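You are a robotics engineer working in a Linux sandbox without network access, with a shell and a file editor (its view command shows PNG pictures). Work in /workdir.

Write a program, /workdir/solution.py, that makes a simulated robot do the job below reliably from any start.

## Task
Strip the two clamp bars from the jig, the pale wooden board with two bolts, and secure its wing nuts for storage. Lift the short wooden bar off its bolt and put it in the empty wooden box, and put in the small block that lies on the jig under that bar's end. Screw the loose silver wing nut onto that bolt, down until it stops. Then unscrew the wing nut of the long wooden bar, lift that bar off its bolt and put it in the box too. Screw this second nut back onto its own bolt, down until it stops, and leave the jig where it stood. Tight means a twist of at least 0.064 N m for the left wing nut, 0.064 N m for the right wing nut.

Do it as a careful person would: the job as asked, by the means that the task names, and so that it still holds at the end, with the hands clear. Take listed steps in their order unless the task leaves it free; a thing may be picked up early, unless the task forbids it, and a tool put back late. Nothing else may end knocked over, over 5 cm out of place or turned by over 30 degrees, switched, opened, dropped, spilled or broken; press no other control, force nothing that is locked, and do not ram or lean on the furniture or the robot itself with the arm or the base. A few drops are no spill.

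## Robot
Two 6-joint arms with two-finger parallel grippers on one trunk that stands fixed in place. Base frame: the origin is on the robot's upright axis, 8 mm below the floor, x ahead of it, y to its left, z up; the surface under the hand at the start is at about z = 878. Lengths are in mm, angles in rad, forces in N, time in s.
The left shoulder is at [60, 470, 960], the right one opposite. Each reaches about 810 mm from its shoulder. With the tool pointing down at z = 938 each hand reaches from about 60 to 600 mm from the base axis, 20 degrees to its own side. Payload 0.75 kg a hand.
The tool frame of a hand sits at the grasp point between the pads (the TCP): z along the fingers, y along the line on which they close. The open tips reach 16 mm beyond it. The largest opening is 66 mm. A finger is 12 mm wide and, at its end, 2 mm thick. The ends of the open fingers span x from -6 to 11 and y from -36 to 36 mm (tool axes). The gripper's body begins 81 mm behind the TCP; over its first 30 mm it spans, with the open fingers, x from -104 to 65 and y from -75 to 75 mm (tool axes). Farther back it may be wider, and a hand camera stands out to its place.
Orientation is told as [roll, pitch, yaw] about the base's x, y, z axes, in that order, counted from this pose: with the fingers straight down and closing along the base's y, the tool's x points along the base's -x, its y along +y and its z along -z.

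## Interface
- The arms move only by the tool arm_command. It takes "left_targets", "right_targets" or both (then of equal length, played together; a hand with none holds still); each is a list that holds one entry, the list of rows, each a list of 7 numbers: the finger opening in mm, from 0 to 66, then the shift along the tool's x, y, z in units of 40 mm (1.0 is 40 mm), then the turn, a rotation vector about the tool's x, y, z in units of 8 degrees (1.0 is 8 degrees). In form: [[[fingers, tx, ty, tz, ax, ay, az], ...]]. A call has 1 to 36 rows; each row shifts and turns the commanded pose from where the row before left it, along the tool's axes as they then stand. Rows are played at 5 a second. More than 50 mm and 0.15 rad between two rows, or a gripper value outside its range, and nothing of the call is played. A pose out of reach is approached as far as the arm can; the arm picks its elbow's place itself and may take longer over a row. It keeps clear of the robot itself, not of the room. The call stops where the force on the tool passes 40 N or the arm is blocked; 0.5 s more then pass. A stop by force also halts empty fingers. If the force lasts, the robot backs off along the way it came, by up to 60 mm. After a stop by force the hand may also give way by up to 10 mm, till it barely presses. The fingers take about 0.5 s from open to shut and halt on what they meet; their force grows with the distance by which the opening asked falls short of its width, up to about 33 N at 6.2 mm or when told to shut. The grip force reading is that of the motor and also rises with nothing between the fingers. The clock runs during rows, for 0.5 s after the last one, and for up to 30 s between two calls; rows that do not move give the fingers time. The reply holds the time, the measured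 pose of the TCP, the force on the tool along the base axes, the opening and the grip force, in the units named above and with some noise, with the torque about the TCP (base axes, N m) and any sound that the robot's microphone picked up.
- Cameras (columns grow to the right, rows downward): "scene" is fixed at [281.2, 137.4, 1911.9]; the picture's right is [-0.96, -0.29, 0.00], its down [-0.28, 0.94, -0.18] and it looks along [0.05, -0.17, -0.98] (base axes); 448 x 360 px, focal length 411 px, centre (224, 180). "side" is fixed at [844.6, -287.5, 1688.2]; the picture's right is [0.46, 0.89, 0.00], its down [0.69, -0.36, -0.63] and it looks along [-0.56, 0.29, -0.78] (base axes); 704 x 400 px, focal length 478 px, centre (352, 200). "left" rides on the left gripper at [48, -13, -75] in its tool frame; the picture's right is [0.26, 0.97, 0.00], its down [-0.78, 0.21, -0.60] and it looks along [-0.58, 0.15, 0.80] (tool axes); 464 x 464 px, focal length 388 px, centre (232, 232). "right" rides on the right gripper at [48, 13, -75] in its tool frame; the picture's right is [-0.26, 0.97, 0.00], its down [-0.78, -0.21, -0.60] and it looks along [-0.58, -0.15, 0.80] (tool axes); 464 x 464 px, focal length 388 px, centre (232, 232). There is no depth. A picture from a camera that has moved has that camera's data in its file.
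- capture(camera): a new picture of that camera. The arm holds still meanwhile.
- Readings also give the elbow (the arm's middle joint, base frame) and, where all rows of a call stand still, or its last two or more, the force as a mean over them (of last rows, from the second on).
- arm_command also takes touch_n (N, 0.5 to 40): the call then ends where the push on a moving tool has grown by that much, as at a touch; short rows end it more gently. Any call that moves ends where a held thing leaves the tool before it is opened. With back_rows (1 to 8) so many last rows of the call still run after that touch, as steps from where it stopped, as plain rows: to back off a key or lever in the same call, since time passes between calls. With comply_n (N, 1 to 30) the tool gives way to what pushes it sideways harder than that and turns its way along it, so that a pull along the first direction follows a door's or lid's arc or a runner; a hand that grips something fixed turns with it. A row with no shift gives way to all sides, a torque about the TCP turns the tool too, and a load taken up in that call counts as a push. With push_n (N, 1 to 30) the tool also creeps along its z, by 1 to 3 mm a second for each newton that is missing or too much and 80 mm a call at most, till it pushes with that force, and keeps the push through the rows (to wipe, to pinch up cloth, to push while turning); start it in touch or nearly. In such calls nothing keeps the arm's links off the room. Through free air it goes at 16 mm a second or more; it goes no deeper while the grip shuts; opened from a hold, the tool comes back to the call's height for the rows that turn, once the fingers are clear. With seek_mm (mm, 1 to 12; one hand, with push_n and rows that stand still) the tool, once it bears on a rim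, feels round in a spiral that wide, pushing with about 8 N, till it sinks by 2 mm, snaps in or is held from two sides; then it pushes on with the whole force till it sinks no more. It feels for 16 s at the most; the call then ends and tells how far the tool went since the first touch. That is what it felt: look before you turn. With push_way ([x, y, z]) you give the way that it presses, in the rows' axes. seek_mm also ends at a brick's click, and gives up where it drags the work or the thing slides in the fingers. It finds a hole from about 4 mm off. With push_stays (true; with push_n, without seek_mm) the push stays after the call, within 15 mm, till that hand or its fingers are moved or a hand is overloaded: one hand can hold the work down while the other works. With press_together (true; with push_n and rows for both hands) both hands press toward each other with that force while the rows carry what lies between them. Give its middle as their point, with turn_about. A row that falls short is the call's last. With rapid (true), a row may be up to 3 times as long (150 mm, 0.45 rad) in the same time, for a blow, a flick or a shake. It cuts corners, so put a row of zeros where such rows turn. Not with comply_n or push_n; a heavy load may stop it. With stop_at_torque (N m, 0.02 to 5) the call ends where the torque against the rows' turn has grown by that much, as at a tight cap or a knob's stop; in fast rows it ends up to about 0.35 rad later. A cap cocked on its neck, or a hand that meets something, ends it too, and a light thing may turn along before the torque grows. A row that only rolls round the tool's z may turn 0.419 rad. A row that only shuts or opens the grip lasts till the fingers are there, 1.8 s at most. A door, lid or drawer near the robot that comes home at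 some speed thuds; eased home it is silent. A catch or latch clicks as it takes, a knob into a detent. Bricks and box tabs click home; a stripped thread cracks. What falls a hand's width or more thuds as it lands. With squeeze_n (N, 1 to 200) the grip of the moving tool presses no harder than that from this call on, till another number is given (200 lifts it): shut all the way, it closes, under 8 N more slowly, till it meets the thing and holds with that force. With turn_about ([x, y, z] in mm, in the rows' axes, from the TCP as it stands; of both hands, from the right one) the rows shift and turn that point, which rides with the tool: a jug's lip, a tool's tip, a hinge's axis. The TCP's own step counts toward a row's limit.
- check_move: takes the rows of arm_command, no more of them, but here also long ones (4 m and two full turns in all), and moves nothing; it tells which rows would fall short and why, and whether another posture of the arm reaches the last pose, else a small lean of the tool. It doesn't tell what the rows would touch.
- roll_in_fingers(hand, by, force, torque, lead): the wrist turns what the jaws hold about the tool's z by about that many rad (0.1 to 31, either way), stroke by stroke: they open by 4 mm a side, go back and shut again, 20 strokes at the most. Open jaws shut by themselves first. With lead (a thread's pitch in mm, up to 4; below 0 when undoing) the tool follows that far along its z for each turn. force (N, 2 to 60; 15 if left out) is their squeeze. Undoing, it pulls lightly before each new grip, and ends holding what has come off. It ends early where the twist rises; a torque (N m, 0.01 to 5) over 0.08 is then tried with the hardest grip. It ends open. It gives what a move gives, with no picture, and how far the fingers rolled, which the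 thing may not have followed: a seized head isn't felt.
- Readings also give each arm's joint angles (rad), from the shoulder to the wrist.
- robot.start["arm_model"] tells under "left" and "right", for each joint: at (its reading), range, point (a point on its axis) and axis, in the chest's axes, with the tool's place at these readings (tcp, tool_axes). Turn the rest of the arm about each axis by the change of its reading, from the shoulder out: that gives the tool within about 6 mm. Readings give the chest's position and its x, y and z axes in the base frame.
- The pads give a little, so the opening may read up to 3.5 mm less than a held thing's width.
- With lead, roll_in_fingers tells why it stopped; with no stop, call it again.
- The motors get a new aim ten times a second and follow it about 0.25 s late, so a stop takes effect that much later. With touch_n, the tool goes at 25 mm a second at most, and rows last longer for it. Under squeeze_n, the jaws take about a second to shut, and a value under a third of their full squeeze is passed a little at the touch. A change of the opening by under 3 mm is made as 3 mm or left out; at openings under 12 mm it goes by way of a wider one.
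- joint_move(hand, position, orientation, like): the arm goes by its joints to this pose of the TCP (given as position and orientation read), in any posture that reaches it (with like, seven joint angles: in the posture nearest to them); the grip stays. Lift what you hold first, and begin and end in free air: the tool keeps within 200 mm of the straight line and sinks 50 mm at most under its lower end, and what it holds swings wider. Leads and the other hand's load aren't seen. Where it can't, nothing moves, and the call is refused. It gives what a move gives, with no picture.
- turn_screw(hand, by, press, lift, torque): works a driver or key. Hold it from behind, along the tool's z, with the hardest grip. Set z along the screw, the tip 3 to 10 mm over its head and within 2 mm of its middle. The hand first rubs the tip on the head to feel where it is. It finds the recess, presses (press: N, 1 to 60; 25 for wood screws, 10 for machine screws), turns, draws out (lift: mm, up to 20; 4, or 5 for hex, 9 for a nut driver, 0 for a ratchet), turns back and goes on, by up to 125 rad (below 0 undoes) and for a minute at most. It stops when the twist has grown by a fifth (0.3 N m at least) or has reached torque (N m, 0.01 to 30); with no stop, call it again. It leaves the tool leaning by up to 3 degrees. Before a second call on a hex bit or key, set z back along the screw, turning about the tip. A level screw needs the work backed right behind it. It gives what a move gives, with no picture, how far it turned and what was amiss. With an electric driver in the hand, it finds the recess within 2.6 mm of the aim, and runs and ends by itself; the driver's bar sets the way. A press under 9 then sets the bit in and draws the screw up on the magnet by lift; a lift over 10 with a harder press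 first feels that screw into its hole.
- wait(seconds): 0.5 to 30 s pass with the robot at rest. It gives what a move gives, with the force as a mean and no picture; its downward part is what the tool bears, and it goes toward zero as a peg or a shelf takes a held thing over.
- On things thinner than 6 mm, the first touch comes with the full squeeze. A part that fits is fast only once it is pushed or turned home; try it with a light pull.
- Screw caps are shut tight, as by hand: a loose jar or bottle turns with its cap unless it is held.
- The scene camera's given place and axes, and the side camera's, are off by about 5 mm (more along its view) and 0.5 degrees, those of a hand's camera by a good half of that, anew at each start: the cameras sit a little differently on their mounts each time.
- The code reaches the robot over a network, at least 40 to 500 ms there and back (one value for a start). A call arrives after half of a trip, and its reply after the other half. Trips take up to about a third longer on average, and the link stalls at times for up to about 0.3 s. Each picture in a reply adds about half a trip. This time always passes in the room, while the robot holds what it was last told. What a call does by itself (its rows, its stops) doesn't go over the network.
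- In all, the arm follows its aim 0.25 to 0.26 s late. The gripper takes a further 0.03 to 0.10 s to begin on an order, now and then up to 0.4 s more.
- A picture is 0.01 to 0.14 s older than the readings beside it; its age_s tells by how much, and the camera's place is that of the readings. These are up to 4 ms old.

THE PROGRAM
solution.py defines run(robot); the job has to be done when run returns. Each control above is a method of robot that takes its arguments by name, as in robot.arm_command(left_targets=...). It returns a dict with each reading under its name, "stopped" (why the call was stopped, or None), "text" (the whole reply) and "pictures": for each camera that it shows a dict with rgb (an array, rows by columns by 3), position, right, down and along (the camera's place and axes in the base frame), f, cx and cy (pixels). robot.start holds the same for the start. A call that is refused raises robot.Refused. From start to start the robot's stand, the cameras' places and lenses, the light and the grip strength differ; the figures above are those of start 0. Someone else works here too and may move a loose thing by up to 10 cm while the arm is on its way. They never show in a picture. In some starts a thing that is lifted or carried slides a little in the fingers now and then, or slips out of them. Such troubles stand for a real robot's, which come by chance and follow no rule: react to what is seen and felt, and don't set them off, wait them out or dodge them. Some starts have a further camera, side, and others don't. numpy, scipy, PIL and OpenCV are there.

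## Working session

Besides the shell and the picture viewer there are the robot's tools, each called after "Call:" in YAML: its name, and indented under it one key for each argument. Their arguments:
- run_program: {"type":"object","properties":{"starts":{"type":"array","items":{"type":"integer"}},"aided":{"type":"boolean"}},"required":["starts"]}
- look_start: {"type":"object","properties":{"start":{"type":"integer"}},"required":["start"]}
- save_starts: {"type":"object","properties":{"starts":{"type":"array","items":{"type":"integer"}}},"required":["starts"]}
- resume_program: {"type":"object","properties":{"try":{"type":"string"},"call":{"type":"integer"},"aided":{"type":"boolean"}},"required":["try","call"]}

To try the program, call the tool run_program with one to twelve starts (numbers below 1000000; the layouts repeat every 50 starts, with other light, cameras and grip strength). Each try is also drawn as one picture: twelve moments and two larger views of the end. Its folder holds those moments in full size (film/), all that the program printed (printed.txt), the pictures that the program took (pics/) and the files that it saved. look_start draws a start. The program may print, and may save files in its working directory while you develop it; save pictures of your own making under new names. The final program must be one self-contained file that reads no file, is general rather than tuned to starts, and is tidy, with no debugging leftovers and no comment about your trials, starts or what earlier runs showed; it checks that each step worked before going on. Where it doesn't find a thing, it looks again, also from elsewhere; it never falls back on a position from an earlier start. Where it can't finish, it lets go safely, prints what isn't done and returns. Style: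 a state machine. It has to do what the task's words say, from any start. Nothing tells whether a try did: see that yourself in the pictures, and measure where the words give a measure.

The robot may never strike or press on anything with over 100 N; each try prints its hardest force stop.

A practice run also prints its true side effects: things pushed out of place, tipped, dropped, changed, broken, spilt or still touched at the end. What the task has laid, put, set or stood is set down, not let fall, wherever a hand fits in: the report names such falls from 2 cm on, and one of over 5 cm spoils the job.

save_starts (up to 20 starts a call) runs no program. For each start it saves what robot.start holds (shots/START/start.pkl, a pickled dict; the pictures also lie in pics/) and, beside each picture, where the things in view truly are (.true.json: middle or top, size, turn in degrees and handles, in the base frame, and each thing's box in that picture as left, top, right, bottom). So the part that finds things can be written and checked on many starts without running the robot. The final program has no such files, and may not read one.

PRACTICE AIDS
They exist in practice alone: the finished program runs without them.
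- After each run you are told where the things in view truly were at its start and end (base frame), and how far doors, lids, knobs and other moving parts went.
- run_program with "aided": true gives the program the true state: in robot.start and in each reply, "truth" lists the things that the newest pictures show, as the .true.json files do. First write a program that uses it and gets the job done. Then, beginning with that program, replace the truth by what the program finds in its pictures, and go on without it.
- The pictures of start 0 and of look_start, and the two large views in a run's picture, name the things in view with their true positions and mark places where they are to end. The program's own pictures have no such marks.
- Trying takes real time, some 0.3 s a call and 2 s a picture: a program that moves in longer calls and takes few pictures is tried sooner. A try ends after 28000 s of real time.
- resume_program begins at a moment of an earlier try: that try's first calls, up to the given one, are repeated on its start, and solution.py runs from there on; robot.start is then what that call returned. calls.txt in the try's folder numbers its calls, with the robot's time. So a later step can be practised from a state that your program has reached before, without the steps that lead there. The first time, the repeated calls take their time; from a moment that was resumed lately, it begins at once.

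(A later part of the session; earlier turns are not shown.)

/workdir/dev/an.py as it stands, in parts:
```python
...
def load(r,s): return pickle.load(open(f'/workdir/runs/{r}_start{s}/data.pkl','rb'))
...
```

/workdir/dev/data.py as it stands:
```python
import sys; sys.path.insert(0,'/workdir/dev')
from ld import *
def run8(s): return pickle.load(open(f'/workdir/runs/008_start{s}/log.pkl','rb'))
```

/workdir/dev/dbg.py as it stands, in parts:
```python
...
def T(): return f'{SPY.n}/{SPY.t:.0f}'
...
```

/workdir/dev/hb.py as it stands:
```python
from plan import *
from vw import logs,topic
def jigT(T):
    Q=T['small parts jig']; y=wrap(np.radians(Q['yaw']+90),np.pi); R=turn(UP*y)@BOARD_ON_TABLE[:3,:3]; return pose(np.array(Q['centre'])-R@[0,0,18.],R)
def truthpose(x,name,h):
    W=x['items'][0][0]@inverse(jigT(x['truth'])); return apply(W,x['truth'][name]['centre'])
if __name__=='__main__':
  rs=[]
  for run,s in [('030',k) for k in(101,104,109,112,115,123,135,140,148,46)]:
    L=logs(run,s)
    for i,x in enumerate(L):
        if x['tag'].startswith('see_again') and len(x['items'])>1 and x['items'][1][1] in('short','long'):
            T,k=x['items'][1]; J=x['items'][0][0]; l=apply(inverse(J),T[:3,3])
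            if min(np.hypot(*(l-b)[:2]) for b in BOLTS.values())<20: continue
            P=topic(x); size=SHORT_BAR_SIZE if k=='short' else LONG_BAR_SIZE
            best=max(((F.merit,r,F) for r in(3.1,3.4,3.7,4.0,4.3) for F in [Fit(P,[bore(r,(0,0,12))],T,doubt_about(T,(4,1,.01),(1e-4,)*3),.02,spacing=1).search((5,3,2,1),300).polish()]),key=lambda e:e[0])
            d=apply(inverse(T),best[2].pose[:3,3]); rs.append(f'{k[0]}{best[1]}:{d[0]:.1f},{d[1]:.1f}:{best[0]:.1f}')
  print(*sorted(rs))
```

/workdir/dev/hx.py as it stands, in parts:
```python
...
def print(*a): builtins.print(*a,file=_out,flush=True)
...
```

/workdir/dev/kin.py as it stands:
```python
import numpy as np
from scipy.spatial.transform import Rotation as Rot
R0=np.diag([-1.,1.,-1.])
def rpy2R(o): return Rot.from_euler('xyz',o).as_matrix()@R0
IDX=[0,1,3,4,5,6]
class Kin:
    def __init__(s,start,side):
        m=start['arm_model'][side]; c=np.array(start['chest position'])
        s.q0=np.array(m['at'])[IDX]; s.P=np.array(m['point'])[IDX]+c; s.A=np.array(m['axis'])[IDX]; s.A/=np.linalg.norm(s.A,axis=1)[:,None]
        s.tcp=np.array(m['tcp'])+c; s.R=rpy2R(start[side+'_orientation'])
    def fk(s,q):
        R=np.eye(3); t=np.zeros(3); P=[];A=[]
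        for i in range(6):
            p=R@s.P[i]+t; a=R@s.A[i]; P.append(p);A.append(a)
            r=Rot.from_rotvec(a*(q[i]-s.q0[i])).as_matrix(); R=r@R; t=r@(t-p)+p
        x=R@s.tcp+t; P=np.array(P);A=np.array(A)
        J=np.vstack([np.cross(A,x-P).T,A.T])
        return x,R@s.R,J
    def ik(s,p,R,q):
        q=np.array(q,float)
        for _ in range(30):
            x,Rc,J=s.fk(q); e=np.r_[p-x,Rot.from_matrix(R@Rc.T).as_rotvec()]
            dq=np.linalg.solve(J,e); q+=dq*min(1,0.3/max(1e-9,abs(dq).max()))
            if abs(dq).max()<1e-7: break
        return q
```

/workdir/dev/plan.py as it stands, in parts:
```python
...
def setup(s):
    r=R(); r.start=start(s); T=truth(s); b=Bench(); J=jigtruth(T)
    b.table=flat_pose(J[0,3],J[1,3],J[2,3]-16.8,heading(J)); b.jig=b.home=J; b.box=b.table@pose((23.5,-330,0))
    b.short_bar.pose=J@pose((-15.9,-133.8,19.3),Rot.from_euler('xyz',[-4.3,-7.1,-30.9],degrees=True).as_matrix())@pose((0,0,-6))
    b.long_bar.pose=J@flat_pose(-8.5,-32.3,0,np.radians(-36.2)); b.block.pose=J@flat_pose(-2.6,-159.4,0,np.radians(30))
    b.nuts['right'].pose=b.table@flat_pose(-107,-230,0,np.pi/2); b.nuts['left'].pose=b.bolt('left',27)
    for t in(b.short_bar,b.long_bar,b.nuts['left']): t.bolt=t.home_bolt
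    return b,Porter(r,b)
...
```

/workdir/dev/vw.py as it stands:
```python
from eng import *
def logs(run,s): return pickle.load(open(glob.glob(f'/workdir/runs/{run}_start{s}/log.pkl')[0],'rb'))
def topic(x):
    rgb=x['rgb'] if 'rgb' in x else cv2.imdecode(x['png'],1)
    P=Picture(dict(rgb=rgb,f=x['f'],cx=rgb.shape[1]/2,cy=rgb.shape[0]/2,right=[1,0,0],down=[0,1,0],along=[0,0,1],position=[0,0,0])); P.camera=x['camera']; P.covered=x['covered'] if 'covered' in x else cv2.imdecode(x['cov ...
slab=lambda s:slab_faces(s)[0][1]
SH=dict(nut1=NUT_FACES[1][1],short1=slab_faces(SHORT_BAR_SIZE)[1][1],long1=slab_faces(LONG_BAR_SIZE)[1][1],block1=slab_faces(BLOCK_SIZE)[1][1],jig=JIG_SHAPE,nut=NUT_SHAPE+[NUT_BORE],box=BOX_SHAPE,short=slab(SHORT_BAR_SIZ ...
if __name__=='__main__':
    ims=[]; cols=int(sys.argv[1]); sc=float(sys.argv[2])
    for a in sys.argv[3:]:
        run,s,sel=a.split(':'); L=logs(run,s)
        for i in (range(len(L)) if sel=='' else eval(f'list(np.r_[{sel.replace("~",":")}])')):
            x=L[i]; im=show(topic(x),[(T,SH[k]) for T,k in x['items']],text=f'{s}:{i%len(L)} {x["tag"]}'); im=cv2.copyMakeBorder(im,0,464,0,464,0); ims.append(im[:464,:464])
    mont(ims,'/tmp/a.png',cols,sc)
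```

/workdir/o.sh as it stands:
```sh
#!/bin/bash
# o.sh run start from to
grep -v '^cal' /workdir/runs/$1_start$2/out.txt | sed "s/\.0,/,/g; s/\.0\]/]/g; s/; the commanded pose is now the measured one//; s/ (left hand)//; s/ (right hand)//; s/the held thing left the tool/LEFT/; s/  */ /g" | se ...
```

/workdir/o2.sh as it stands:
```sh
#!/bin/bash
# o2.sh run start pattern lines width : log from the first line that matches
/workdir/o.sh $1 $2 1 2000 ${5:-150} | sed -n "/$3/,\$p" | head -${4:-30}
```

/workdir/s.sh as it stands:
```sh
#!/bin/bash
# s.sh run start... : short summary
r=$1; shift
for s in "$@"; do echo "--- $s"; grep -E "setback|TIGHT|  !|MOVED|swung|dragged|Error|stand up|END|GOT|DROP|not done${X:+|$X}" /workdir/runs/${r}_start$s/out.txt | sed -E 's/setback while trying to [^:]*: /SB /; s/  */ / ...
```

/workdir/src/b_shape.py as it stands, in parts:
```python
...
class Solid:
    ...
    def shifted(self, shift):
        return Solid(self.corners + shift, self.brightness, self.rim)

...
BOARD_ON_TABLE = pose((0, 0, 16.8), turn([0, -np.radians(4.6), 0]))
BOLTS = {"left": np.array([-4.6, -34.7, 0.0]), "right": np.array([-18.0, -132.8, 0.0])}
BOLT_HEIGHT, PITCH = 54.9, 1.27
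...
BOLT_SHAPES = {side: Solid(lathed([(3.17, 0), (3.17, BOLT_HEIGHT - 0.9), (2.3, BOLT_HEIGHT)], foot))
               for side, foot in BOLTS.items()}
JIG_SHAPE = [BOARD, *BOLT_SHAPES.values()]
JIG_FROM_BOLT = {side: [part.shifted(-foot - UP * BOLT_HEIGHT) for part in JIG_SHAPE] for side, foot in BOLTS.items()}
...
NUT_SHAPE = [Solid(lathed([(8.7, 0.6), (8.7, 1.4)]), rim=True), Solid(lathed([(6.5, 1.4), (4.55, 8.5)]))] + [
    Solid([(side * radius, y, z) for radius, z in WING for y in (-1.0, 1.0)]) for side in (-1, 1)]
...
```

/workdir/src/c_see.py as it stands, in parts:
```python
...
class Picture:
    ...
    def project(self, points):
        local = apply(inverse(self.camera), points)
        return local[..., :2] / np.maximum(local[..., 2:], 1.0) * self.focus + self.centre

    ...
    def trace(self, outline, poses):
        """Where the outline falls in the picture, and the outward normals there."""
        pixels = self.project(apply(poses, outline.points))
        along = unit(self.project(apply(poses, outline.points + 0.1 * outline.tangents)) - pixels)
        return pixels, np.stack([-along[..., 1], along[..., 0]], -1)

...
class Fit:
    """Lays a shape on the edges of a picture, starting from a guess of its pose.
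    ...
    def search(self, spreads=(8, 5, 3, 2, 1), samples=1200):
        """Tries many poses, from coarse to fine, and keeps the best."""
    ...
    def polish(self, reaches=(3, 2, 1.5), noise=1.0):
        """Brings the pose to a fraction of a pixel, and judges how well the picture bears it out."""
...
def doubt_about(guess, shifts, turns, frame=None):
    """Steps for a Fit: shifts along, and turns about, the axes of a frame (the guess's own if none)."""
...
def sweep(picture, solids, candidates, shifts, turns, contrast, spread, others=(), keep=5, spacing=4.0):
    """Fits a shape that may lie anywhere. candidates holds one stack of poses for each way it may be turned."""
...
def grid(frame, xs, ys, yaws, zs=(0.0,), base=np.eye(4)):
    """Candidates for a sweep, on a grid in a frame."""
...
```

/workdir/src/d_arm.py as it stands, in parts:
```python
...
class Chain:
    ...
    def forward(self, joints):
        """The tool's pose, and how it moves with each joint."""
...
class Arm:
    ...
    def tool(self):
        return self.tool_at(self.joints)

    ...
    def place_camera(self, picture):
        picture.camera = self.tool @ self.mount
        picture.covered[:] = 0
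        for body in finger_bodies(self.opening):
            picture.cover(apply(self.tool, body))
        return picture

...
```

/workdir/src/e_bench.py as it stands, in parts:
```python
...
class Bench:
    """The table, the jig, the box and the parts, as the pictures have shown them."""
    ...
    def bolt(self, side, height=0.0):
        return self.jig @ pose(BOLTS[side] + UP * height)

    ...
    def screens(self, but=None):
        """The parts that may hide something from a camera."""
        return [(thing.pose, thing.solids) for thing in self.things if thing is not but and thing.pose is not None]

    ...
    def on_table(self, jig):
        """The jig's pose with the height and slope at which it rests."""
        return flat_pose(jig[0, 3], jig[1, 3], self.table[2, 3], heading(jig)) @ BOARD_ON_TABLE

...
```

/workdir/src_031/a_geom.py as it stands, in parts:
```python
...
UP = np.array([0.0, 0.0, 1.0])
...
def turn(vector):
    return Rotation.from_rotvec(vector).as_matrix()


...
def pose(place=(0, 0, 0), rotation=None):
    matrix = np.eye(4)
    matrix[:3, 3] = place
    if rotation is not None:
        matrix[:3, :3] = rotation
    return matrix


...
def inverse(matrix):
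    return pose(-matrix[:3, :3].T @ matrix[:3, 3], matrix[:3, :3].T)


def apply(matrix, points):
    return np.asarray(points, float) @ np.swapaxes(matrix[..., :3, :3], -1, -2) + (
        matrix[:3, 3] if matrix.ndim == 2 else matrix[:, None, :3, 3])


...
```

```bash
cd /workdir/dev; cat > hj.py <<'E'
from hb import *
def cases(runs):
    for d in sorted(sum((glob.glob(f'/workdir/runs/{r}*') for r in runs),[])):
        run,s=d.split('/')[-1].split('_start')
        try: L=logs(run,s); TR=pickle.load(open(d+'/trace.pkl','rb'))
        except Exception: continue
        for i,x in enumerate(L[:-1]):
            if x['tag'].startswith('jig') and L[i+1]['tag'].startswith('held'):
                e=[e for e in TR if e['n']<=int(x['tag'].split(' c')[1])][-1]
                b=Bench(); b.jig=e['jig']; b.home=L[0]['items'][0][0]; b.table=b.home@inverse(BOARD_ON_TABLE)
                for t in b.things: t.pose=e['things'][t.name]
                N=L[i+1]['items'][1][0]; side=min(BOLTS,key=lambda k:np.linalg.norm(b.bolt(k,60)[:3,3]-N[:3,3]))
                b.nuts[side].pose=N; b.nuts[side].held=np.eye(4)
                yield f'{run}:{s}:{i}',b,topic(x),side,x
def boltfit(b,P,side,jig,sh=(.01,)*3):
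    top=jig@pose(BOLTS[side]+UP*BOLT_HEIGHT)
    return Fit(P,[BOLT_SHAPES[side].shifted(-BOLTS[side]-UP*BOLT_HEIGHT)],top,doubt_about(top,sh,(1e-4,)*3),.05,b.screens())
def variant(b,P,side,w,tilt,dz=.7,reach=9):
    top=b.on_table(b.jig)@pose(BOLTS[side]+UP*BOLT_HEIGHT); steps=np.arange(-reach,reach+.1,3.)
    so=JIG_FROM_BOLT[side]+[BOLT_SHAPES[side].shifted(-BOLTS[side]-UP*BOLT_HEIGHT)]*(w-1)
    F=sweep(P,so,grid(pose(top[:3,3]),steps,steps,np.arange(-.3,.31,.03),base=pose(rotation=top[:3,:3])),(1.5,1.5,dz),(tilt,tilt,.02),.05,3,b.screens(),keep=2)[0]
    return F,F.pose@pose(-BOLTS[side]-UP*BOLT_HEIGHT)
if __name__=='__main__':
  V=[(1,.003),(4,.003),(4,.012),(8,.012)]; A=[]
  for name,b,P,side,x in cases(sys.argv[1:]):
    out=[]; row=[]; T=x['truth']; tr=np.array(T[side+' wing nut']['centre'])-apply(jigT(T),BOLTS[side]+UP*BOLT_HEIGHT)
    for v in V:
        F,J=variant(b,P,side,*v); B=boltfit(b,P,side,J).polish(); e=b.nuts[side].middle-F.pose[:3,3]-tr
        tl=np.degrees(np.linalg.norm(J[:3,2]-b.on_table(J)[:3,2]))
        out.append(f's{F.support:.2f} b{B.support:.2f} t{tl:.1f} e{e[0]:.0f},{e[1]:.0f},{e[2]:.0f}'); row.append([F.support,B.support,tl,np.hypot(*e[:2]),abs(e[2])])
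    A.append(row)
    if min(r[1] for r in row)<.5 or max(r[3] for r in row)>3.5: print(name,side[0],' | '.join(out))
  A=np.array(A); print(len(A)); np.set_printoptions(precision=2); print(A.mean(0)); print(np.median(A,0)); print(A.min(0)[:,:2]); print(A.max(0)[:,2:])
E
time python hj.py 030 031 032 035
```

```text
030:101:73 l s0.75 b0.53 t0.2 e1,1,1 | s0.62 b0.45 t0.3 e1,0,1 | s0.62 b0.45 t0.4 e1,0,1 | s0.56 b0.46 t0.4 e1,0,1
030:115:36 r s0.62 b0.49 t0.1 e1,-1,2 | s0.65 b0.68 t0.3 e1,-0,3 | s0.70 b0.65 t0.5 e0,-0,3 | s0.69 b0.75 t0.5 e1,-0,3
030:123:34 r s0.84 b0.42 t0.1 e1,-0,2 | s0.65 b0.41 t0.1 e1,-0,2 | s0.69 b0.49 t1.5 e3,-2,2 | s0.61 b0.51 t1.6 e3,-2,2
030:123:40 r s0.85 b0.48 t0.1 e0,0,2 | s0.69 b0.51 t0.1 e0,0,2 | s0.66 b0.43 t1.4 e2,-1,1 | s0.59 b0.42 t1.4 e2,-2,1
030:123:42 r s0.87 b0.56 t0.1 e-0,0,1 | s0.74 b0.56 t0.1 e-0,0,2 | s0.68 b0.45 t2.1 e3,-2,2 | s0.69 b0.57 t0.2 e-0,0,2
030:123:94 l s0.70 b0.45 t0.1 e1,2,1 | s0.72 b0.63 t0.2 e1,-0,1 | s0.63 b0.54 t0.7 e2,1,1 | s0.51 b0.55 t0.4 e2,1,2
030:135:34 r s0.80 b0.56 t0.2 e-3,0,-7 | s0.75 b0.67 t0.3 e-3,1,-7 | s0.72 b0.61 t0.7 e-4,1,-6 | s0.67 b0.61 t0.7 e-4,1,-6
030:135:42 r s0.83 b0.50 t0.2 e1,-0,0 | s0.67 b0.53 t0.2 e1,-0,0 | s0.66 b0.48 t1.4 e3,-2,-1 | s0.56 b0.46 t1.4 e2,-2,-0
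030:140:81 l s0.87 b0.54 t0.0 e0,-1,1 | s0.72 b0.49 t0.1 e1,-1,1 | s0.73 b0.55 t0.2 e0,-1,2 | s0.64 b0.49 t0.4 e0,-1,2
030:148:33 r s0.78 b0.31 t0.1 e0,-0,0 | s0.57 b0.31 t0.1 e0,-0,0 | s0.63 b0.40 t0.4 e-0,0,1 | s0.55 b0.40 t0.4 e-0,0,1
030:148:35 r s0.80 b0.36 t0.1 e-0,-1,0 | s0.62 b0.38 t0.1 e-0,-1,0 | s0.63 b0.40 t0.2 e-0,-1,0 | s0.55 b0.40 t0.2 e-0,-1,0
030:148:67 l s0.87 b0.53 t0.1 e0,-0,1 | s0.74 b0.49 t0.1 e1,-1,2 | s0.68 b0.40 t0.3 e1,-1,2 | s0.65 b0.51 t0.1 e1,-1,2
031:214:84 l s0.72 b0.49 t0.1 e0,-0,0 | s0.64 b0.54 t0.3 e1,-0,1 | s0.67 b0.57 t0.7 e1,-0,0 | s0.63 b0.57 t0.7 e1,-0,0
031:214:86 l s0.72 b0.41 t0.2 e1,-0,1 | s0.71 b0.63 t0.3 e1,-0,2 | s0.70 b0.58 t0.8 e2,-0,1 | s0.63 b0.58 t0.8 e2,-0,1
031:214:92 l s0.71 b0.48 t0.2 e-1,-1,0 | s0.66 b0.62 t0.2 e-0,-1,1 | s0.65 b0.57 t0.5 e0,-1,0 | s0.61 b0.54 t0.3 e-0,-1,1
031:214:94 l s0.74 b0.46 t0.1 e-0,-0,1 | s0.65 b0.47 t0.3 e0,-0,2 | s0.65 b0.40 t0.4 e0,-0,1 | s0.68 b0.49 t0.6 e0,-0,1
031:220:40 r s0.68 b0.35 t0.1 e-0,1,1 | s0.56 b0.38 t0.3 e-0,0,1 | s0.62 b0.39 t0.6 e-0,-0,2 | s0.59 b0.49 t0.8 e0,-0,3
031:220:42 r s0.66 b0.32 t0.1 e-0,0,1 | s0.55 b0.34 t0.2 e0,-0,1 | s0.58 b0.33 t1.0 e1,-1,1 | s0.52 b0.44 t1.4 e1,-2,1
031:220:78 l s0.76 b0.43 t0.1 e0,1,0 | s0.59 b0.44 t0.1 e0,1,1 | s0.61 b0.47 t0.6 e1,0,0 | s0.58 b0.48 t0.8 e1,0,0
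031:223:35 r s0.83 b0.40 t0.0 e1,-1,2 | s0.62 b0.43 t0.1 e1,-1,2 | s0.65 b0.36 t1.4 e3,-2,1 | s0.59 b0.48 t0.3 e1,-1,2
031:223:37 r s0.84 b0.44 t0.1 e2,-1,2 | s0.67 b0.43 t0.1 e2,-1,2 | s0.68 b0.43 t0.3 e2,-1,2 | s0.57 b0.44 t0.2 e2,-1,2
031:223:42 r s0.82 b0.45 t0.2 e4,-0,-3 | s0.60 b0.58 t0.6 e6,-2,-4 | s0.65 b0.49 t1.7 e7,-2,-3 | s0.39 b0.20 t0.7 e5,-2,-4
031:223:48 r s0.84 b0.52 t0.1 e0,-0,2 | s0.69 b0.50 t0.2 e0,-0,2 | s0.71 b0.54 t0.4 e0,-0,2 | s0.64 b0.54 t0.4 e0,-0,2
031:223:50 r s0.85 b0.48 t0.1 e1,-0,2 | s0.72 b0.51 t0.2 e1,0,2 | s0.61 b0.40 t1.4 e2,-2,1 | s0.55 b0.43 t1.4 e2,-2,1
031:223:88 l s0.69 b0.52 t0.1 e0,0,1 | s0.61 b0.51 t0.1 e0,-0,1 | s0.60 b0.49 t0.3 e1,0,1 | s0.55 b0.49 t0.3 e1,0,1
031:233:107 l s0.86 b0.46 t0.1 e0,1,-0 | s0.71 b0.44 t0.1 e0,1,-0 | s0.74 b0.50 t0.4 e0,1,-0 | s0.63 b0.50 t0.3 e0,1,-0
032:205:80 l s0.77 b0.48 t0.4 e-1,1,-5 | s0.69 b0.54 t0.5 e-1,1,-4 | s0.74 b0.59 t0.7 e-1,1,-4 | s0.73 b0.65 t0.7 e-1,1,-3
032:205:82 l s0.80 b0.33 t0.4 e-0,1,-4 | s0.70 b0.39 t0.6 e0,2,-4 | s0.71 b0.50 t0.8 e1,2,-4 | s0.64 b0.50 t0.8 e1,2,-3
032:205:88 l s0.76 b0.41 t0.5 e-1,-0,-0 | s0.71 b0.52 t0.6 e-0,-0,0 | s0.70 b0.53 t0.8 e0,-0,0 | s0.63 b0.53 t0.8 e0,-0,0
032:205:90 l s0.83 b0.36 t0.4 e-1,0,-1 | s0.70 b0.40 t0.5 e-1,0,-1 | s0.78 b0.62 t0.7 e-0,0,-1 | s0.57 b0.34 t0.6 e-0,0,-0
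032:205:96 l s0.76 b0.34 t0.4 e-1,-0,-1 | s0.73 b0.55 t0.7 e0,0,-0 | s0.71 b0.55 t0.8 e1,0,-0 | s0.66 b0.55 t0.8 e1,0,-0
032:205:98 l s0.80 b0.43 t0.4 e-0,0,-1 | s0.69 b0.48 t0.5 e0,0,-0 | s0.74 b0.57 t0.8 e1,0,-0 | s0.69 b0.57 t0.8 e1,0,0
032:205:104 l s0.76 b0.33 t0.4 e0,-1,-0 | s0.73 b0.59 t0.7 e2,-2,1 | s0.73 b0.60 t0.7 e1,-1,1 | s0.69 b0.60 t0.7 e1,-1,1
032:205:106 l s0.81 b0.37 t0.5 e-0,-1,0 | s0.77 b0.60 t0.7 e0,-1,1 | s0.74 b0.57 t0.9 e1,-1,1 | s0.68 b0.55 t0.9 e1,-1,1
032:233:73 l s0.82 b0.41 t0.1 e1,1,0 | s0.71 b0.42 t0.1 e1,0,0 | s0.69 b0.42 t0.2 e1,0,0 | s0.64 b0.42 t0.1 e1,0,0
032:233:75 l s0.85 b0.47 t0.0 e1,1,-0 | s0.74 b0.50 t0.1 e1,1,0 | s0.72 b0.49 t0.1 e2,0,0 | s0.65 b0.49 t0.1 e1,1,0
035:306:83 l s0.86 b0.45 t0.0 e1,-1,0 | s0.75 b0.59 t0.1 e1,-1,0 | s0.69 b0.48 t0.3 e0,-1,0 | s0.73 b0.57 t0.2 e1,-0,1
035:308:43 r s0.77 b0.27 t0.1 e2,0,-0 | s0.69 b0.55 t0.5 e0,-0,-1 | s0.85 b0.81 t2.2 e-1,-0,-0 | s0.84 b0.81 t2.2 e-1,-0,-0
035:308:77 l s0.69 b0.45 t0.3 e-0,-1,-0 | s0.61 b0.47 t0.3 e-0,-1,-0 | s0.60 b0.47 t0.4 e-0,-1,0 | s0.56 b0.49 t0.4 e-0,-1,0
035:308:79 l s0.74 b0.50 t0.1 e1,-0,1 | s0.65 b0.48 t0.1 e1,-0,1 | s0.63 b0.48 t0.4 e1,-0,0 | s0.61 b0.51 t0.3 e1,-0,0
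035:313:36 r s0.61 b0.05 t0.6 e-2,20,-4 | s0.54 b0.49 t0.3 e-2,4,-2 | s0.92 b0.81 t2.9 e0,1,-4 | s0.90 b0.85 t2.9 e0,1,-4
035:313:42 r s0.63 b0.08 t0.4 e-2,19,2 | s0.55 b0.56 t0.2 e-2,3,4 | s0.87 b0.71 t2.7 e-0,1,2 | s0.84 b0.75 t2.8 e-0,1,2
035:313:44 r s0.61 b0.05 t0.2 e-2,27,1 | s0.35 b0.21 t0.3 e-5,28,0 | s0.41 b0.19 t1.1 e-5,27,1 | s0.36 b0.27 t1.4 e-6,28,-1
035:319:34 r s0.87 b0.58 t0.2 e1,0,3 | s0.75 b0.62 t0.3 e1,0,3 | s0.63 b0.41 t1.2 e2,-1,1 | s0.59 b0.43 t1.2 e2,-1,1
035:319:36 r s0.88 b0.57 t0.1 e-0,-1,1 | s0.77 b0.70 t0.3 e-0,-1,0 | s0.51 b0.27 t0.8 e0,-2,0 | s0.62 b0.50 t0.4 e-0,-1,1
035:319:42 r s0.83 b0.45 t0.1 e1,0,2 | s0.72 b0.52 t0.2 e1,0,2 | s0.57 b0.40 t1.4 e1,-2,1 | s0.55 b0.39 t1.1 e1,-2,-0
035:319:44 r s0.83 b0.45 t0.1 e2,-0,3 | s0.67 b0.50 t0.2 e2,-0,3 | s0.61 b0.40 t1.7 e2,-2,3 | s0.57 b0.46 t2.1 e2,-2,4
035:319:50 r s0.82 b0.72 t0.1 e-1,0,-19 | s0.78 b0.72 t0.1 e-1,0,-19 | s0.78 b0.72 t0.3 e-1,0,-19 | s0.58 b0.50 t0.7 e-0,-2,-20
116
[[0.81 0.59 0.19 1.55 1.33]
 [0.74 0.64 0.24 1.3  1.43]
 [0.74 0.64 0.57 1.44 1.3 ]
 [0.71 0.64 0.57 1.4  1.4 ]]
[[0.83 0.59 0.15 0.91 0.81]
 [0.72 0.62 0.21 0.84 1.01]
 [0.72 0.62 0.4  0.98 0.89]
 [0.69 0.62 0.44 0.99 0.95]]
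[[0.61 0.05]
 [0.35 0.21]
 [0.41 0.19]
 [0.36 0.2 ]]
[[ 0.61 26.84 18.72]
 [ 0.69 28.35 18.73]
 [ 2.88 27.05 18.82]
 [ 2.9  28.58 20.03]]
real	6m8.919s
user	6m18.907s
sys	0m5.796s
```

```bash
cd /workdir/dev; python vw.py 3 1 035:313:3,4,7 035:308:0,1,43; cd ..; for d in runs/030_start1?? runs/031_start2?? runs/035_start3??; do echo -n "${d#*start} "; python - $d <<'E'
import sys,re,numpy as np
L=[l for l in open(sys.argv[1]+'/out.txt') if l.startswith('cal')]
E=[np.array(re.findall(r'-?\d+\.\d*',l.split('[',1)[1]),float) for l in L]
np.set_printoptions(precision=1,suppress=True,linewidth=200)
print(len(E),'dq',abs(E[1]-E[0])[:6].max().round(1),abs(E[3]-E[2])[:6].max().round(1),'off',*[e[6:].round().astype(int) for e in E])
E
done
```

```text
101 4 dq 0.7 0.8 off [ 10 -12   9] [ 16 -13   8] [ 13 -14  14] [ 16 -17  11]
104 4 dq 0.2 0.4 off [ 9 -5 11] [11 -5 11] [11 -6 14] [13 -9 15]
109 4 dq 0.1 0.4 off [ -2 -10   4] [ -3 -10   4] [ 2 -8  7] [ 0 -9  8]
112 4 dq 0.5 0.2 off [ 7 -8  6] [10 -8  6] [  6 -10   9] [  5 -12  10]
115 4 dq 0.1 0.7 off [10  2  4] [9 2 6] [10  0  7] [14  1  6]
123 4 dq 0.5 0.1 off [ 4 -6 -6] [ 8 -5 -7] [-6 -4 -9] [-6 -4 -8]
135 4 dq 0.3 0.3 off [  9 -15   1] [ 12 -15   1] [  7 -10   4] [  8 -12   4]
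140 4 dq 0.3 0.1 off [5 1 0] [8 1 1] [ 6 -3  1] [ 6 -4  2]
148 4 dq 0.3 0.1 off [9 4 6] [11  5  6] [6 2 4] [6 2 5]
205 4 dq 0.1 0.4 off [ 8 -6 -2] [10 -6 -1] [15 -4  4] [17 -7  2]
210 4 dq 0.1 0.6 off [ 1 -8  5] [ 2 -8  5] [-2 -8  7] [-5 -8  9]
214 4 dq 0.3 0.3 off [-6  8  1] [-7  9  1] [-2  6  1] [-5  7  2]
220 4 dq 0.4 0.3 off [  7 -19   8] [ 10 -20   8] [  6 -15   9] [  7 -17   8]
223 4 dq 0.4 0.4 off [ 0 -7 -2] [ 4 -6 -3] [-10  -7  -4] [-13  -6  -2]
233 4 dq 0.1 0.3 off [  6 -12   7] [  6 -13   8] [ -1 -15   7] [ -1 -15   9]
306 4 dq 0.1 0.5 off [-4  6  1] [-4  8  0] [-7 15  1] [-6 16  0]
308 4 dq 0.6 0.3 off [  6 -12  -1] [ 10 -12  -2] [ 2 -8  0] [  2 -10   0]
313 4 dq 0.3 2.0 off [  8 -20   7] [  8 -22   9] [ 1 -2  7] [  8 -18   4]
319 4 dq 0.5 0.4 off [  5 -14  -1] [  8 -14  -2] [ -4 -12  -3] [ -7 -11   0]
321 4 dq 0.1 0.6 off [-4 -3 -3] [-4 -3 -2] [ 4 -2  2] [ 2 -5  0]
324 4 dq 0.3 0.2 off [  0 -10  -1] [ -2 -10   0] [-1 -5  2] [-2 -5  4]
```

View /tmp/a.png

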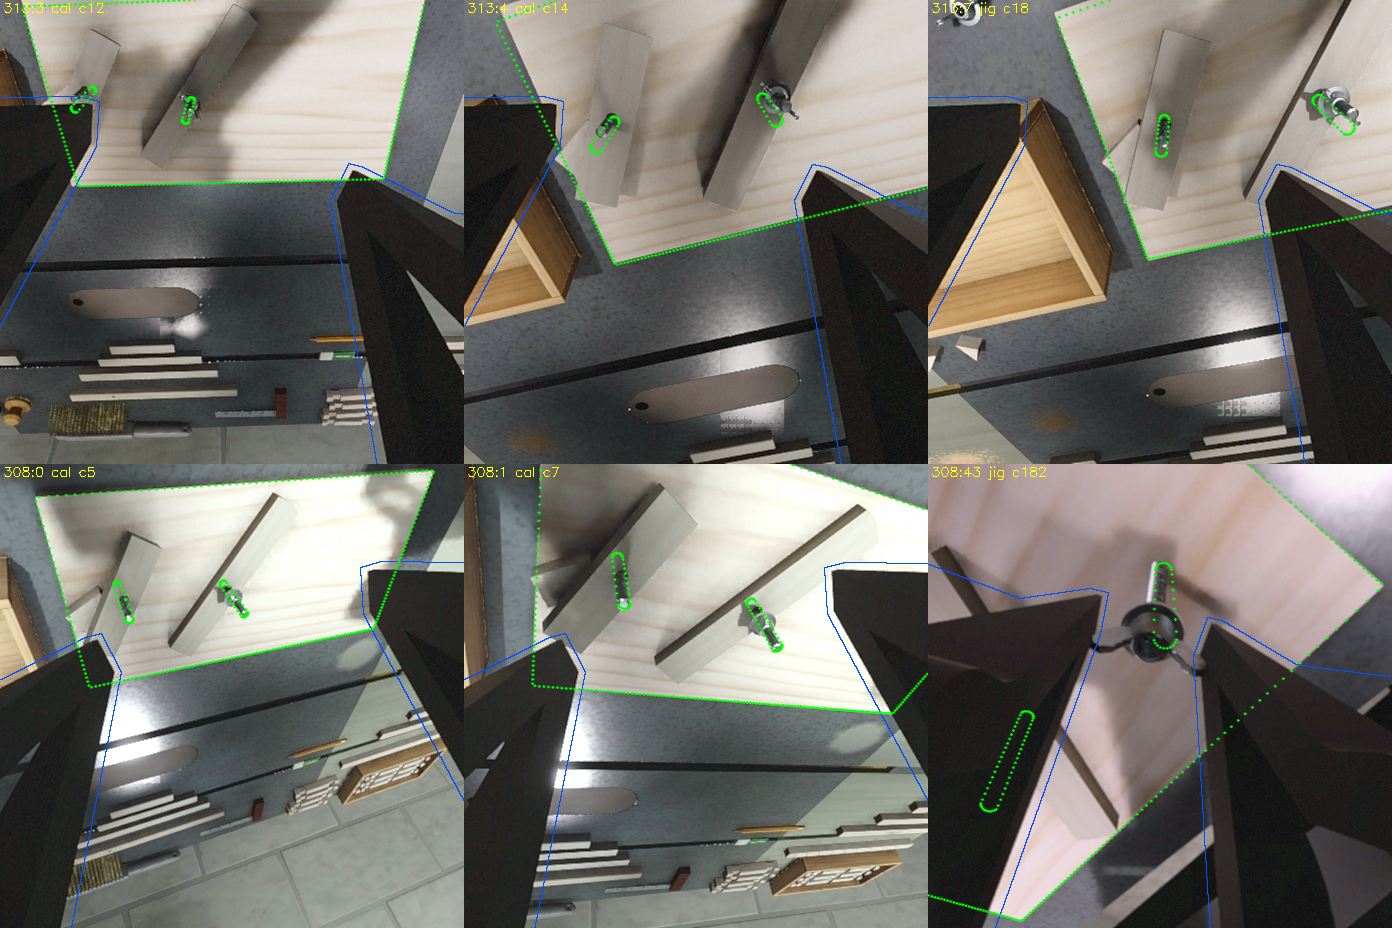

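```bash
cd /workdir/dev; cat > hc.py <<'E'
from hb import *
import re
def cals():
    for d in sorted(glob.glob('/workdir/runs/030_start1??')+glob.glob('/workdir/runs/031_start2??')+glob.glob('/workdir/runs/035_start3??')):
        run,s=d.split('/')[-1].split('_start'); L=logs(run,s); TR=pickle.load(open(d+'/trace.pkl','rb'))
        E=[np.array(re.findall(r'-?\d+\.\d*',l.split('[',1)[1]),float) for l in open(d+'/out.txt') if l.startswith('cal')]
        for k,i in enumerate((0,1,3,4)):
            x=L[i]; b,P=setup(0); arm=P.arms[k<2]; n=int(x['tag'].split(' c')[1])
            arm.joints=[e for e in TR if e['n']<=n and e['side']==arm.side][-1]['q']; arm.errors=np.r_[np.radians(E[k][:6]),E[k][6:]]
            Pc=topic(x); arm.mount=inverse(arm.tool)@Pc.camera
            yield f'{s}:{i}',arm,Pc,x['items'][0][0]
def doubt(arm,J):
    lever=doubt_about(J,np.ones(3),np.ones(3),pose(arm.tool[:3,3])); e=-lever@np.c_[arm.chain.forward(arm.joints+arm.errors[:6])[1],np.eye(6)[:,:3]]
    return np.linalg.cholesky(e@arm.error_spread@e.T+4*np.diag([1,1,1,.003,.003,.004])**2)
def A(P,J,D): return Fit(P,JIG_SHAPE,J,D,.08).search((12,8,5,3,2,1),2000).polish()
def B(P,J,D):
    fits=[A(P,J,D)]
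    for k in (1,.5,.25): fits.append(Fit(P,JIG_SHAPE,max(fits,key=lambda f:f.merit).pose,D*k,.08).search((12,8,5,3,2,1),2000).polish((5,3,2,1.5)))
    return max(fits,key=lambda f:f.merit)
def C(P,J,D): return Fit(P,JIG_SHAPE,J,D,.08).search((20,16,12,12,8,8,5,5,3,3,2,1),2000).polish()
if __name__=='__main__':
  rng=np.random.default_rng(int(sys.argv[1])); bad=np.zeros(3); tt=np.zeros(3); n=0; S=[]
  for name,arm,P,J in cals():
    if name[-1] in '14': S.append(f'{Fit(P,JIG_SHAPE,J,doubt(arm,J)*.3,.08).search((8,5,3,2,1),2000).polish().support:.2f}'[2:]); continue
    e0=arm.errors.copy(); R=[]
    for t in range(4):
        arm.errors=e0+rng.multivariate_normal(np.zeros(9),arm.error_spread)*1.2 if t else np.zeros(9); arm.place_camera(P); D=doubt(arm,J); r=[]
        for k,f in enumerate((A,B,C)): t0=time.time(); F=f(P,J,D); tt[k]+=time.time()-t0; r.append(F.support)
        R.append(r)
    R=np.array(R); w=R<R.max()-.04; bad+=w.sum(0); n+=4; S.append('W'+f'{R.max():.2f}'[2:])
    if w[:,1:].any(): print(name,f'{R.max():.2f}',[R[:,k][w[:,k]].round(2).tolist() for k in range(3)])
  print(n,bad,tt/n,*S)
E
time python hc.py 0
```

```text
Still running in the background as job /tmp/bash_jobs.1000/2b24f2807a55 (pid 18884).
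```

```bash
cat /tmp/bash_jobs.1000/2b24f2807a55/stdout /tmp/bash_jobs.1000/2b24f2807a55/stderr
```

```text
313:3 0.84 [[0.73, 0.7], [], [0.76, 0.7]]
168 [2. 0. 2.] [0.623 1.673 1.065] W73 69 W88 77 W84 77 W79 70 W81 76 W88 71 W79 73 W89 77 W84 78 W84 66 W84 80 W90 70 W85 80 W87 72 W77 65 W86 79 W81 71 W90 75 W82 73 W85 69 W86 74 W89 77 W82 75 W85 69 W83 77 W88 71 W82 80 W86 67 W80 74 W82 71 W84 77 W85 75 W84 76 W85 69 W76 69 W84 58 W86 78 W85 70 W77 72 W86 73 W83 70 W86 74

real	9m53.928s
user	11m38.320s
sys	0m17.139s
```

```bash
cd /workdir/dev; cat > hj2.py <<'E'
from hj import *
R={'jig':[],'nut':[]}
for d in sorted(sum((glob.glob(f'/workdir/runs/{r}*') for r in ('030','031','032','035')),[])):
    run,s=d.split('/')[-1].split('_start')
    try: L=logs(run,s); TR=pickle.load(open(d+'/trace.pkl','rb'))
    except Exception: continue
    for i,x in enumerate(L):
        k=x['tag'][:3]
        if k in R:
            e=[e for e in TR if e['n']<=int(x['tag'].split(' c')[1])][-1]; b=Bench(); b.jig=e['jig']
            for t in b.things: t.pose=e['things'][t.name]
            b.jig=x['items'][0][0]; P=topic(x)
            side=min(BOLTS,key=lambda k:np.linalg.norm(P.project(b.bolt(k,20)[:3,3])-(232,140)))
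            B=boltfit(b,P,side,b.jig,(1,1,1)).search((3,2,1),200).polish(); R[k].append((round(B.support,2),round(B.seen*B.length),f'{run}:{s}:{i}'))
for k,r in R.items(): r.sort(); print(k,len(r),np.median([a[0] for a in r]),*r[:22])
E
time python hj2.py | sed 's/np.float64//g'
```

```text
jig 789 0.79 (0.0, 0, '031:11:15') (0.0, 0, '031:233:63') (0.0, 0, '031:3:15') (0.0, 0, '031:3:30') (0.0, 0, '031:46:38') (0.0, 0, '031:46:58') (0.0, 0, '031:46:68') (0.0, 0, '032:205:69') (0.0, 0, '035:321:10') (0.0, 0, '035:321:11') ((0.01), 26, '032:4:40') ((0.01), 26, '032:4:48') ((0.01), 26, '032:4:56') ((0.01), 26, '032:4:72') ((0.02), 13, '035:313:57') ((0.02), 13, '035:313:66') ((0.02), 27, '032:4:64') ((0.03), 13, '035:313:51') ((0.03), 17, '035:313:50') ((0.03), 25, '032:1:55') ((0.03), 25, '032:27:47') ((0.03), 25, '032:27:67')
nut 397 0.7 ((0.07), 78, '035:313:49') ((0.08), 78, '035:313:48') ((0.13), 31, '030:135:59') ((0.2), 31, '030:135:60') ((0.26), 63, '035:308:87') ((0.3), 14, '030:109:56') ((0.3), 59, '035:306:89') ((0.32), 20, '035:306:65') ((0.34), 21, '031:214:65') ((0.34), 27, '031:233:110') ((0.36), 16, '030:112:58') ((0.38), 32, '032:205:54') ((0.41), 18, '030:112:57') ((0.43), 17, '030:112:56') ((0.43), 38, '035:308:55') ((0.46), 12, '031:223:69') ((0.46), 15, '032:205:57') ((0.48), 23, '035:321:58') ((0.48), 36, '030:109:79') ((0.48), 39, '030:148:38') ((0.48), 45, '031:233:114') ((0.49), 29, '032:233:79')
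real	1m47.045s
user	1m59.631s
sys	0m9.374s
```

```bash
cd /workdir/dev; sed -i 's/^for k,r in R.items.*/print(*[f"{a[0]:.2f}@{a[2][1:]}" for a in sorted(R["jig"]) if a[1]>0 and a[0]<.36 and ":313" not in a[2]])/' hj2.py; python hj2.py; python vw.py 3 0.8 032:4:40 032:1:55 032:27:47 035:321:10 030:135:59 035:308:87
```

```text
0.01@32:4:40 0.01@32:4:48 0.01@32:4:56 0.01@32:4:72 0.02@32:4:64 0.03@32:1:55 0.03@32:27:47 0.03@32:27:67 0.04@32:1:71 0.04@32:27:38 0.05@32:27:56 0.05@32:27:75 0.07@32:1:63 0.10@30:123:68 0.10@32:1:47 0.22@30:115:36 0.27@31:223:35 0.28@31:233:117 0.28@31:223:37 0.29@31:220:42 0.31@30:123:67 0.33@32:1:39 0.34@31:214:94
```

View /tmp/a.png

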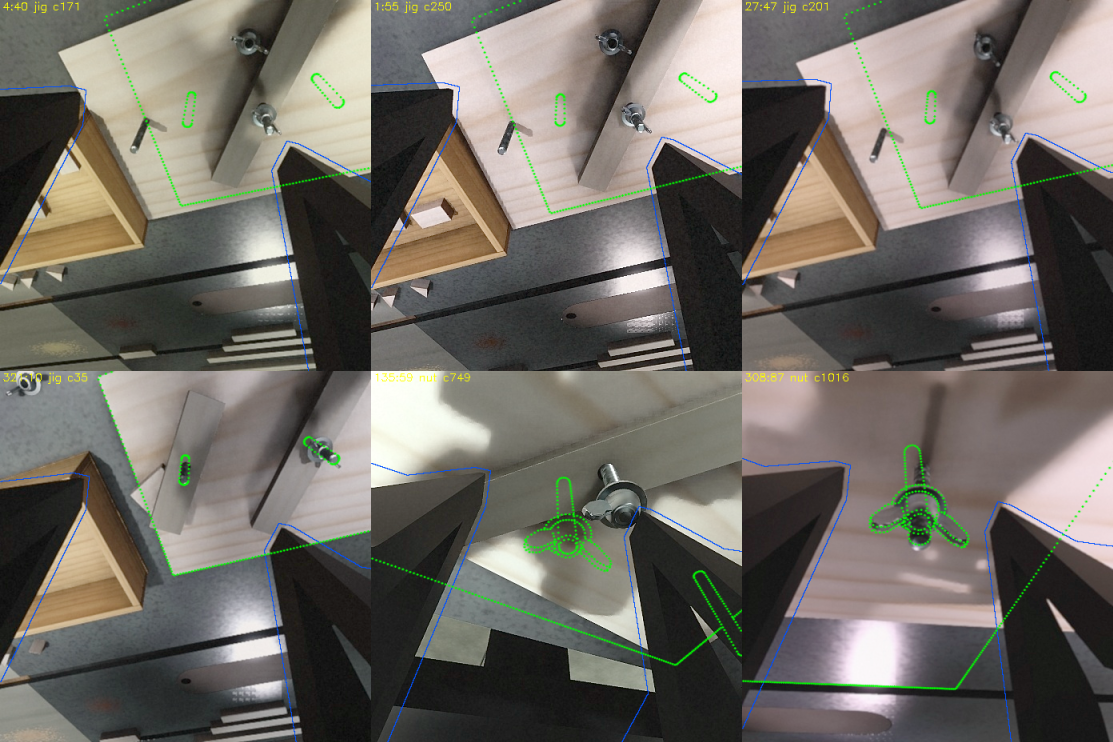

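```bash
cd /workdir; ./o2.sh 035 308 '^ 76 ' 30 150; ./o2.sh 030 123 '^ 66 ' 4 150
```

```text
 76 again left wing nut m0.43 s0.61 v1.00 e3,-1,2 t5
840/1338 picked left wing nut l 0.0 28.3 [ 1. 0. 17.7] jig -2,0,0 y1 t5
846/1357 brace ('right', array([-3.3, -1. , 16.2]), array([ -73.8, -159.2, 2. ])) jig -2,0,0 y1 t5
 77 jig m0.11 s0.69 v0.19 (-1,-1,-0.3 y1) jig -2,0,0 y1 t5
 78 held m0.40 s0.62 v0.88 [-0.9 -0.2 19.1] 0 e1,-1,-0 t6
 79 jig m0.11 s0.74 v0.19 (-2,-1,-0.7 y1) jig -2,0,0 y1 t5
 80 held m0.41 s0.63 v0.88 [-0.9 -0.2 19.2] -0 e0,-1,-0 t6
 81 jig m0.06 s0.76 v0.10 (-2,-0,0.1 y1) jig -2,0,0 y1 t5
 free False 82 m0.054 s0.58 1.4 83 m0.046 s0.59 2.6 84 m0.048 s0.54 -2.5 nut 64.2 T51 r35 t12 jig -1,0,14 y0 t12
 85 877/1396 h53.0>52.6 T52 r35 t5 [-4.4 9.2 23.8] tLttLLtt jig 0,2,0 y1 t5
 86 998/1600 h37.0>37.4 T37 r45 t5 [-0.9 0.3 19.4] LttLt jig 4,2,0 y0 t5
 87 1016/1631 h34.9>38.2 T34 r47 t5 [ 1.8 -1. 15.2] jig 5,1,0 y0 t5
setback while trying to screw the second nut back down: the jig has turned with the nut
== 1016/1631 real 2044 cpu 159 screw_down left
 88 jig m0.05 s0.22 v0.47 ; m0.35 s0.88 v0.53 (6,-1,0.3 y-1) jig 5,1,0 y0 t5
1030/1674 brace ('right', array([-2.9, -1.8, 15.8]), array([ -72.7, -158.7, -0. ])) jig 5,1,0 y0 t5
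 89 1032/1675 h38.2>35.0 T34 r47 t5 [ 1.2 0.8 46. ] jig 5,1,0 y0 t5
 90 1124/1801 h28.0>28.0 T27 r248 t5 [-1.2 -0.6 17.9] Ltt jig 6,2,0 y0 t5
 91 1141/1819 h27.4>27.3 T27 r76 t5 [-0.8 -0.6 16.9] jig 5,3,0 y0 t5
 92 1158/1839 h26.7>27.3 T26 r264 t5 [-1.2 1.1 17.4] jig 5,3,0 y0 t5
 93 1171/1854 h26.9>26.8 T26 r152 t5 [-0.6 -1.8 18.6] jig 6,2,0 y0 t5
 TIGHT 1171/1854 T26 r152 t5 h26.8 3 0 8 -0 4 -0 3 -0 5 -0 | 56 5 3 -0 1 -3 3 8 4 7 16 16 18
== 1171/1854 real 2338 cpu 178 restore_jig None
 94 jig m0.23 s0.92 v0.32 (6,1,-0.1 y-1) jig 6,1,0 y0 t5
END 1178/1875 jig 6,1,0 y0 t5
 66 held m0.44 s0.71 v0.85 [ 3.7 0.1 21.5] -3 e2,-1,3 t2
setback while trying to unscrew the long bar's nut: the left wing nut slipped out of the hand
== 846/1363 real 1673 cpu 128 unscrew left
 67 jig NO m0.11 s0.43 v0.40 ; m0.11 s0.43 v0.40 (-27,30,0.1 y-14) jig 17,112,0 y-13 t5
```

```bash
cd /workdir; X='RAKED|MAKESHIFT|released' N=40 W=120 ./s.sh 035 1 4 | grep -v 'not done'; cd dev; python - <<'E'
from eng import *
c=np.vstack([p.corners for p in NUT_SHAPE]); R=pose(rotation=turn([0,np.radians(61),0])); r=apply(R,c); print(r.min(0),r.max(0))
E
```

```text
--- 1
37/78 released; fell 1.0 believed 0.0 e0,2,-1 t5 -1,1,0 y-1 t5
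61/120 released; fell 0.0 believed 0.0 e2,2,3 t0 -1,1,0 y-1 t5
95/176 released; fell 0.0 believed -0.0 e1,-0,-1 t5 0,1,0 y0 t5
117/213 released; fell 0.0 believed 0.0 e1,-2,2 t0 0,1,0 y0 t5
== GOT 143/268 0
== DROP [-40. -39. 32.] [-49. -41. 11.] 65
SB the right wing nut is nowhere to be seen
193/404 stand up
201/428 RAKED right wing nut left [ 9. -12. 0.] [ 2. -12. 0.] e9,-2,-3 t66 0,1,0 y0 t5
SB the right wing nut had to be slid clear first
212/450 stand up
SB the right wing nut is no longer where it was
223/478 stand up
SB the right wing nut is no longer where it was
SB the right wing nut is nowhere to be seen
275/632 stand up
284/652 RAKED right wing nut left [ 2. -25. 0.] [ 0. -26. 0.] e4,-2,-4 t64 0,0,0 y0 t5
SB the right wing nut had to be slid clear first
END 284/652
--- 4
29/52 dragged l r [-0. 10.] -1,10,0 y-1 t5
56/88 released; fell 1.0 believed 0.0 e2,2,1 t5 -1,9,0 y-1 t5
78/124 released; fell 1.0 believed 0.0 e-1,3,-1 t0 -1,9,0 y-1 t5
110/171 released; fell 0.0 believed 0.0 e-0,-1,-2 t0 -1,9,0 y-1 t5
== GOT 137/219 0
== DROP [-53. -35. 26.] [-53. -34. 8.] 5
168/273 picked right wing nut l -10.0 MAKESHIFT 11.7 [ 1.5 0. 20.2] -1,9,0 y-1 t5
176/287 released; fell 0.0 believed -0.0 e1,0,-1 t5 -1,9,0 y-1 t5
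== GOT 188/302 0
== DROP [ -34. -194. 27.] [ -67. -212. -7.] 113
206/331 stand up
229/363 released; fell 2.0 believed -0.0 e-7,-3,-2 t5 -2,9,0 y-1 t5
== GOT 246/386 0
== DROP [-62. -28. 22.] [-64. -29. 8.] 5
274/427 picked right wing nut l 0.0 MAKESHIFT 11.1 [-0.1 0. 20.1] -2,9,0 y0 t5
282/438 released; fell 0.0 believed -0.0 e1,1,0 t5 -2,9,0 y-1 t5
== GOT 294/453 0
== DROP [ -10. -189. 30.] [ -21. -196. -7.] 0
== GOT 327/502 0
== DROP [-59. -25. 25.] [-58. -27. 8.] 5
357/559 RAKED right wing nut left [ 15. -13. 0.] [ 8. -8. 1.] e8,-4,-1 t5 0,7,0 y0 t5
SB the right wing nut had to be slid clear first
377/592 picked right wing nut l -20.0 MAKESHIFT 10.5 [ 3.8 0. 21. ] 0,7,0 y0 t5
! 379 598.5 [' 20 (left hand): LEFT
SB the right wing nut slipped out of the hand
392/620 stand up
SB the fingers did not close on the right wing nut
2 SB the right wing nut is nowhere to be seen
527/951 stand up
538/976 RAKED right wing nut right [0. 5. 0.] [0. 0. 0.] e243,-231,-0 t151 0,5,0 y0 t5
SB the right wing nut had to be slid clear first
END 538/976
[-3.693 -8.7   -7.33 ] [20.354  8.7   19.624]
```

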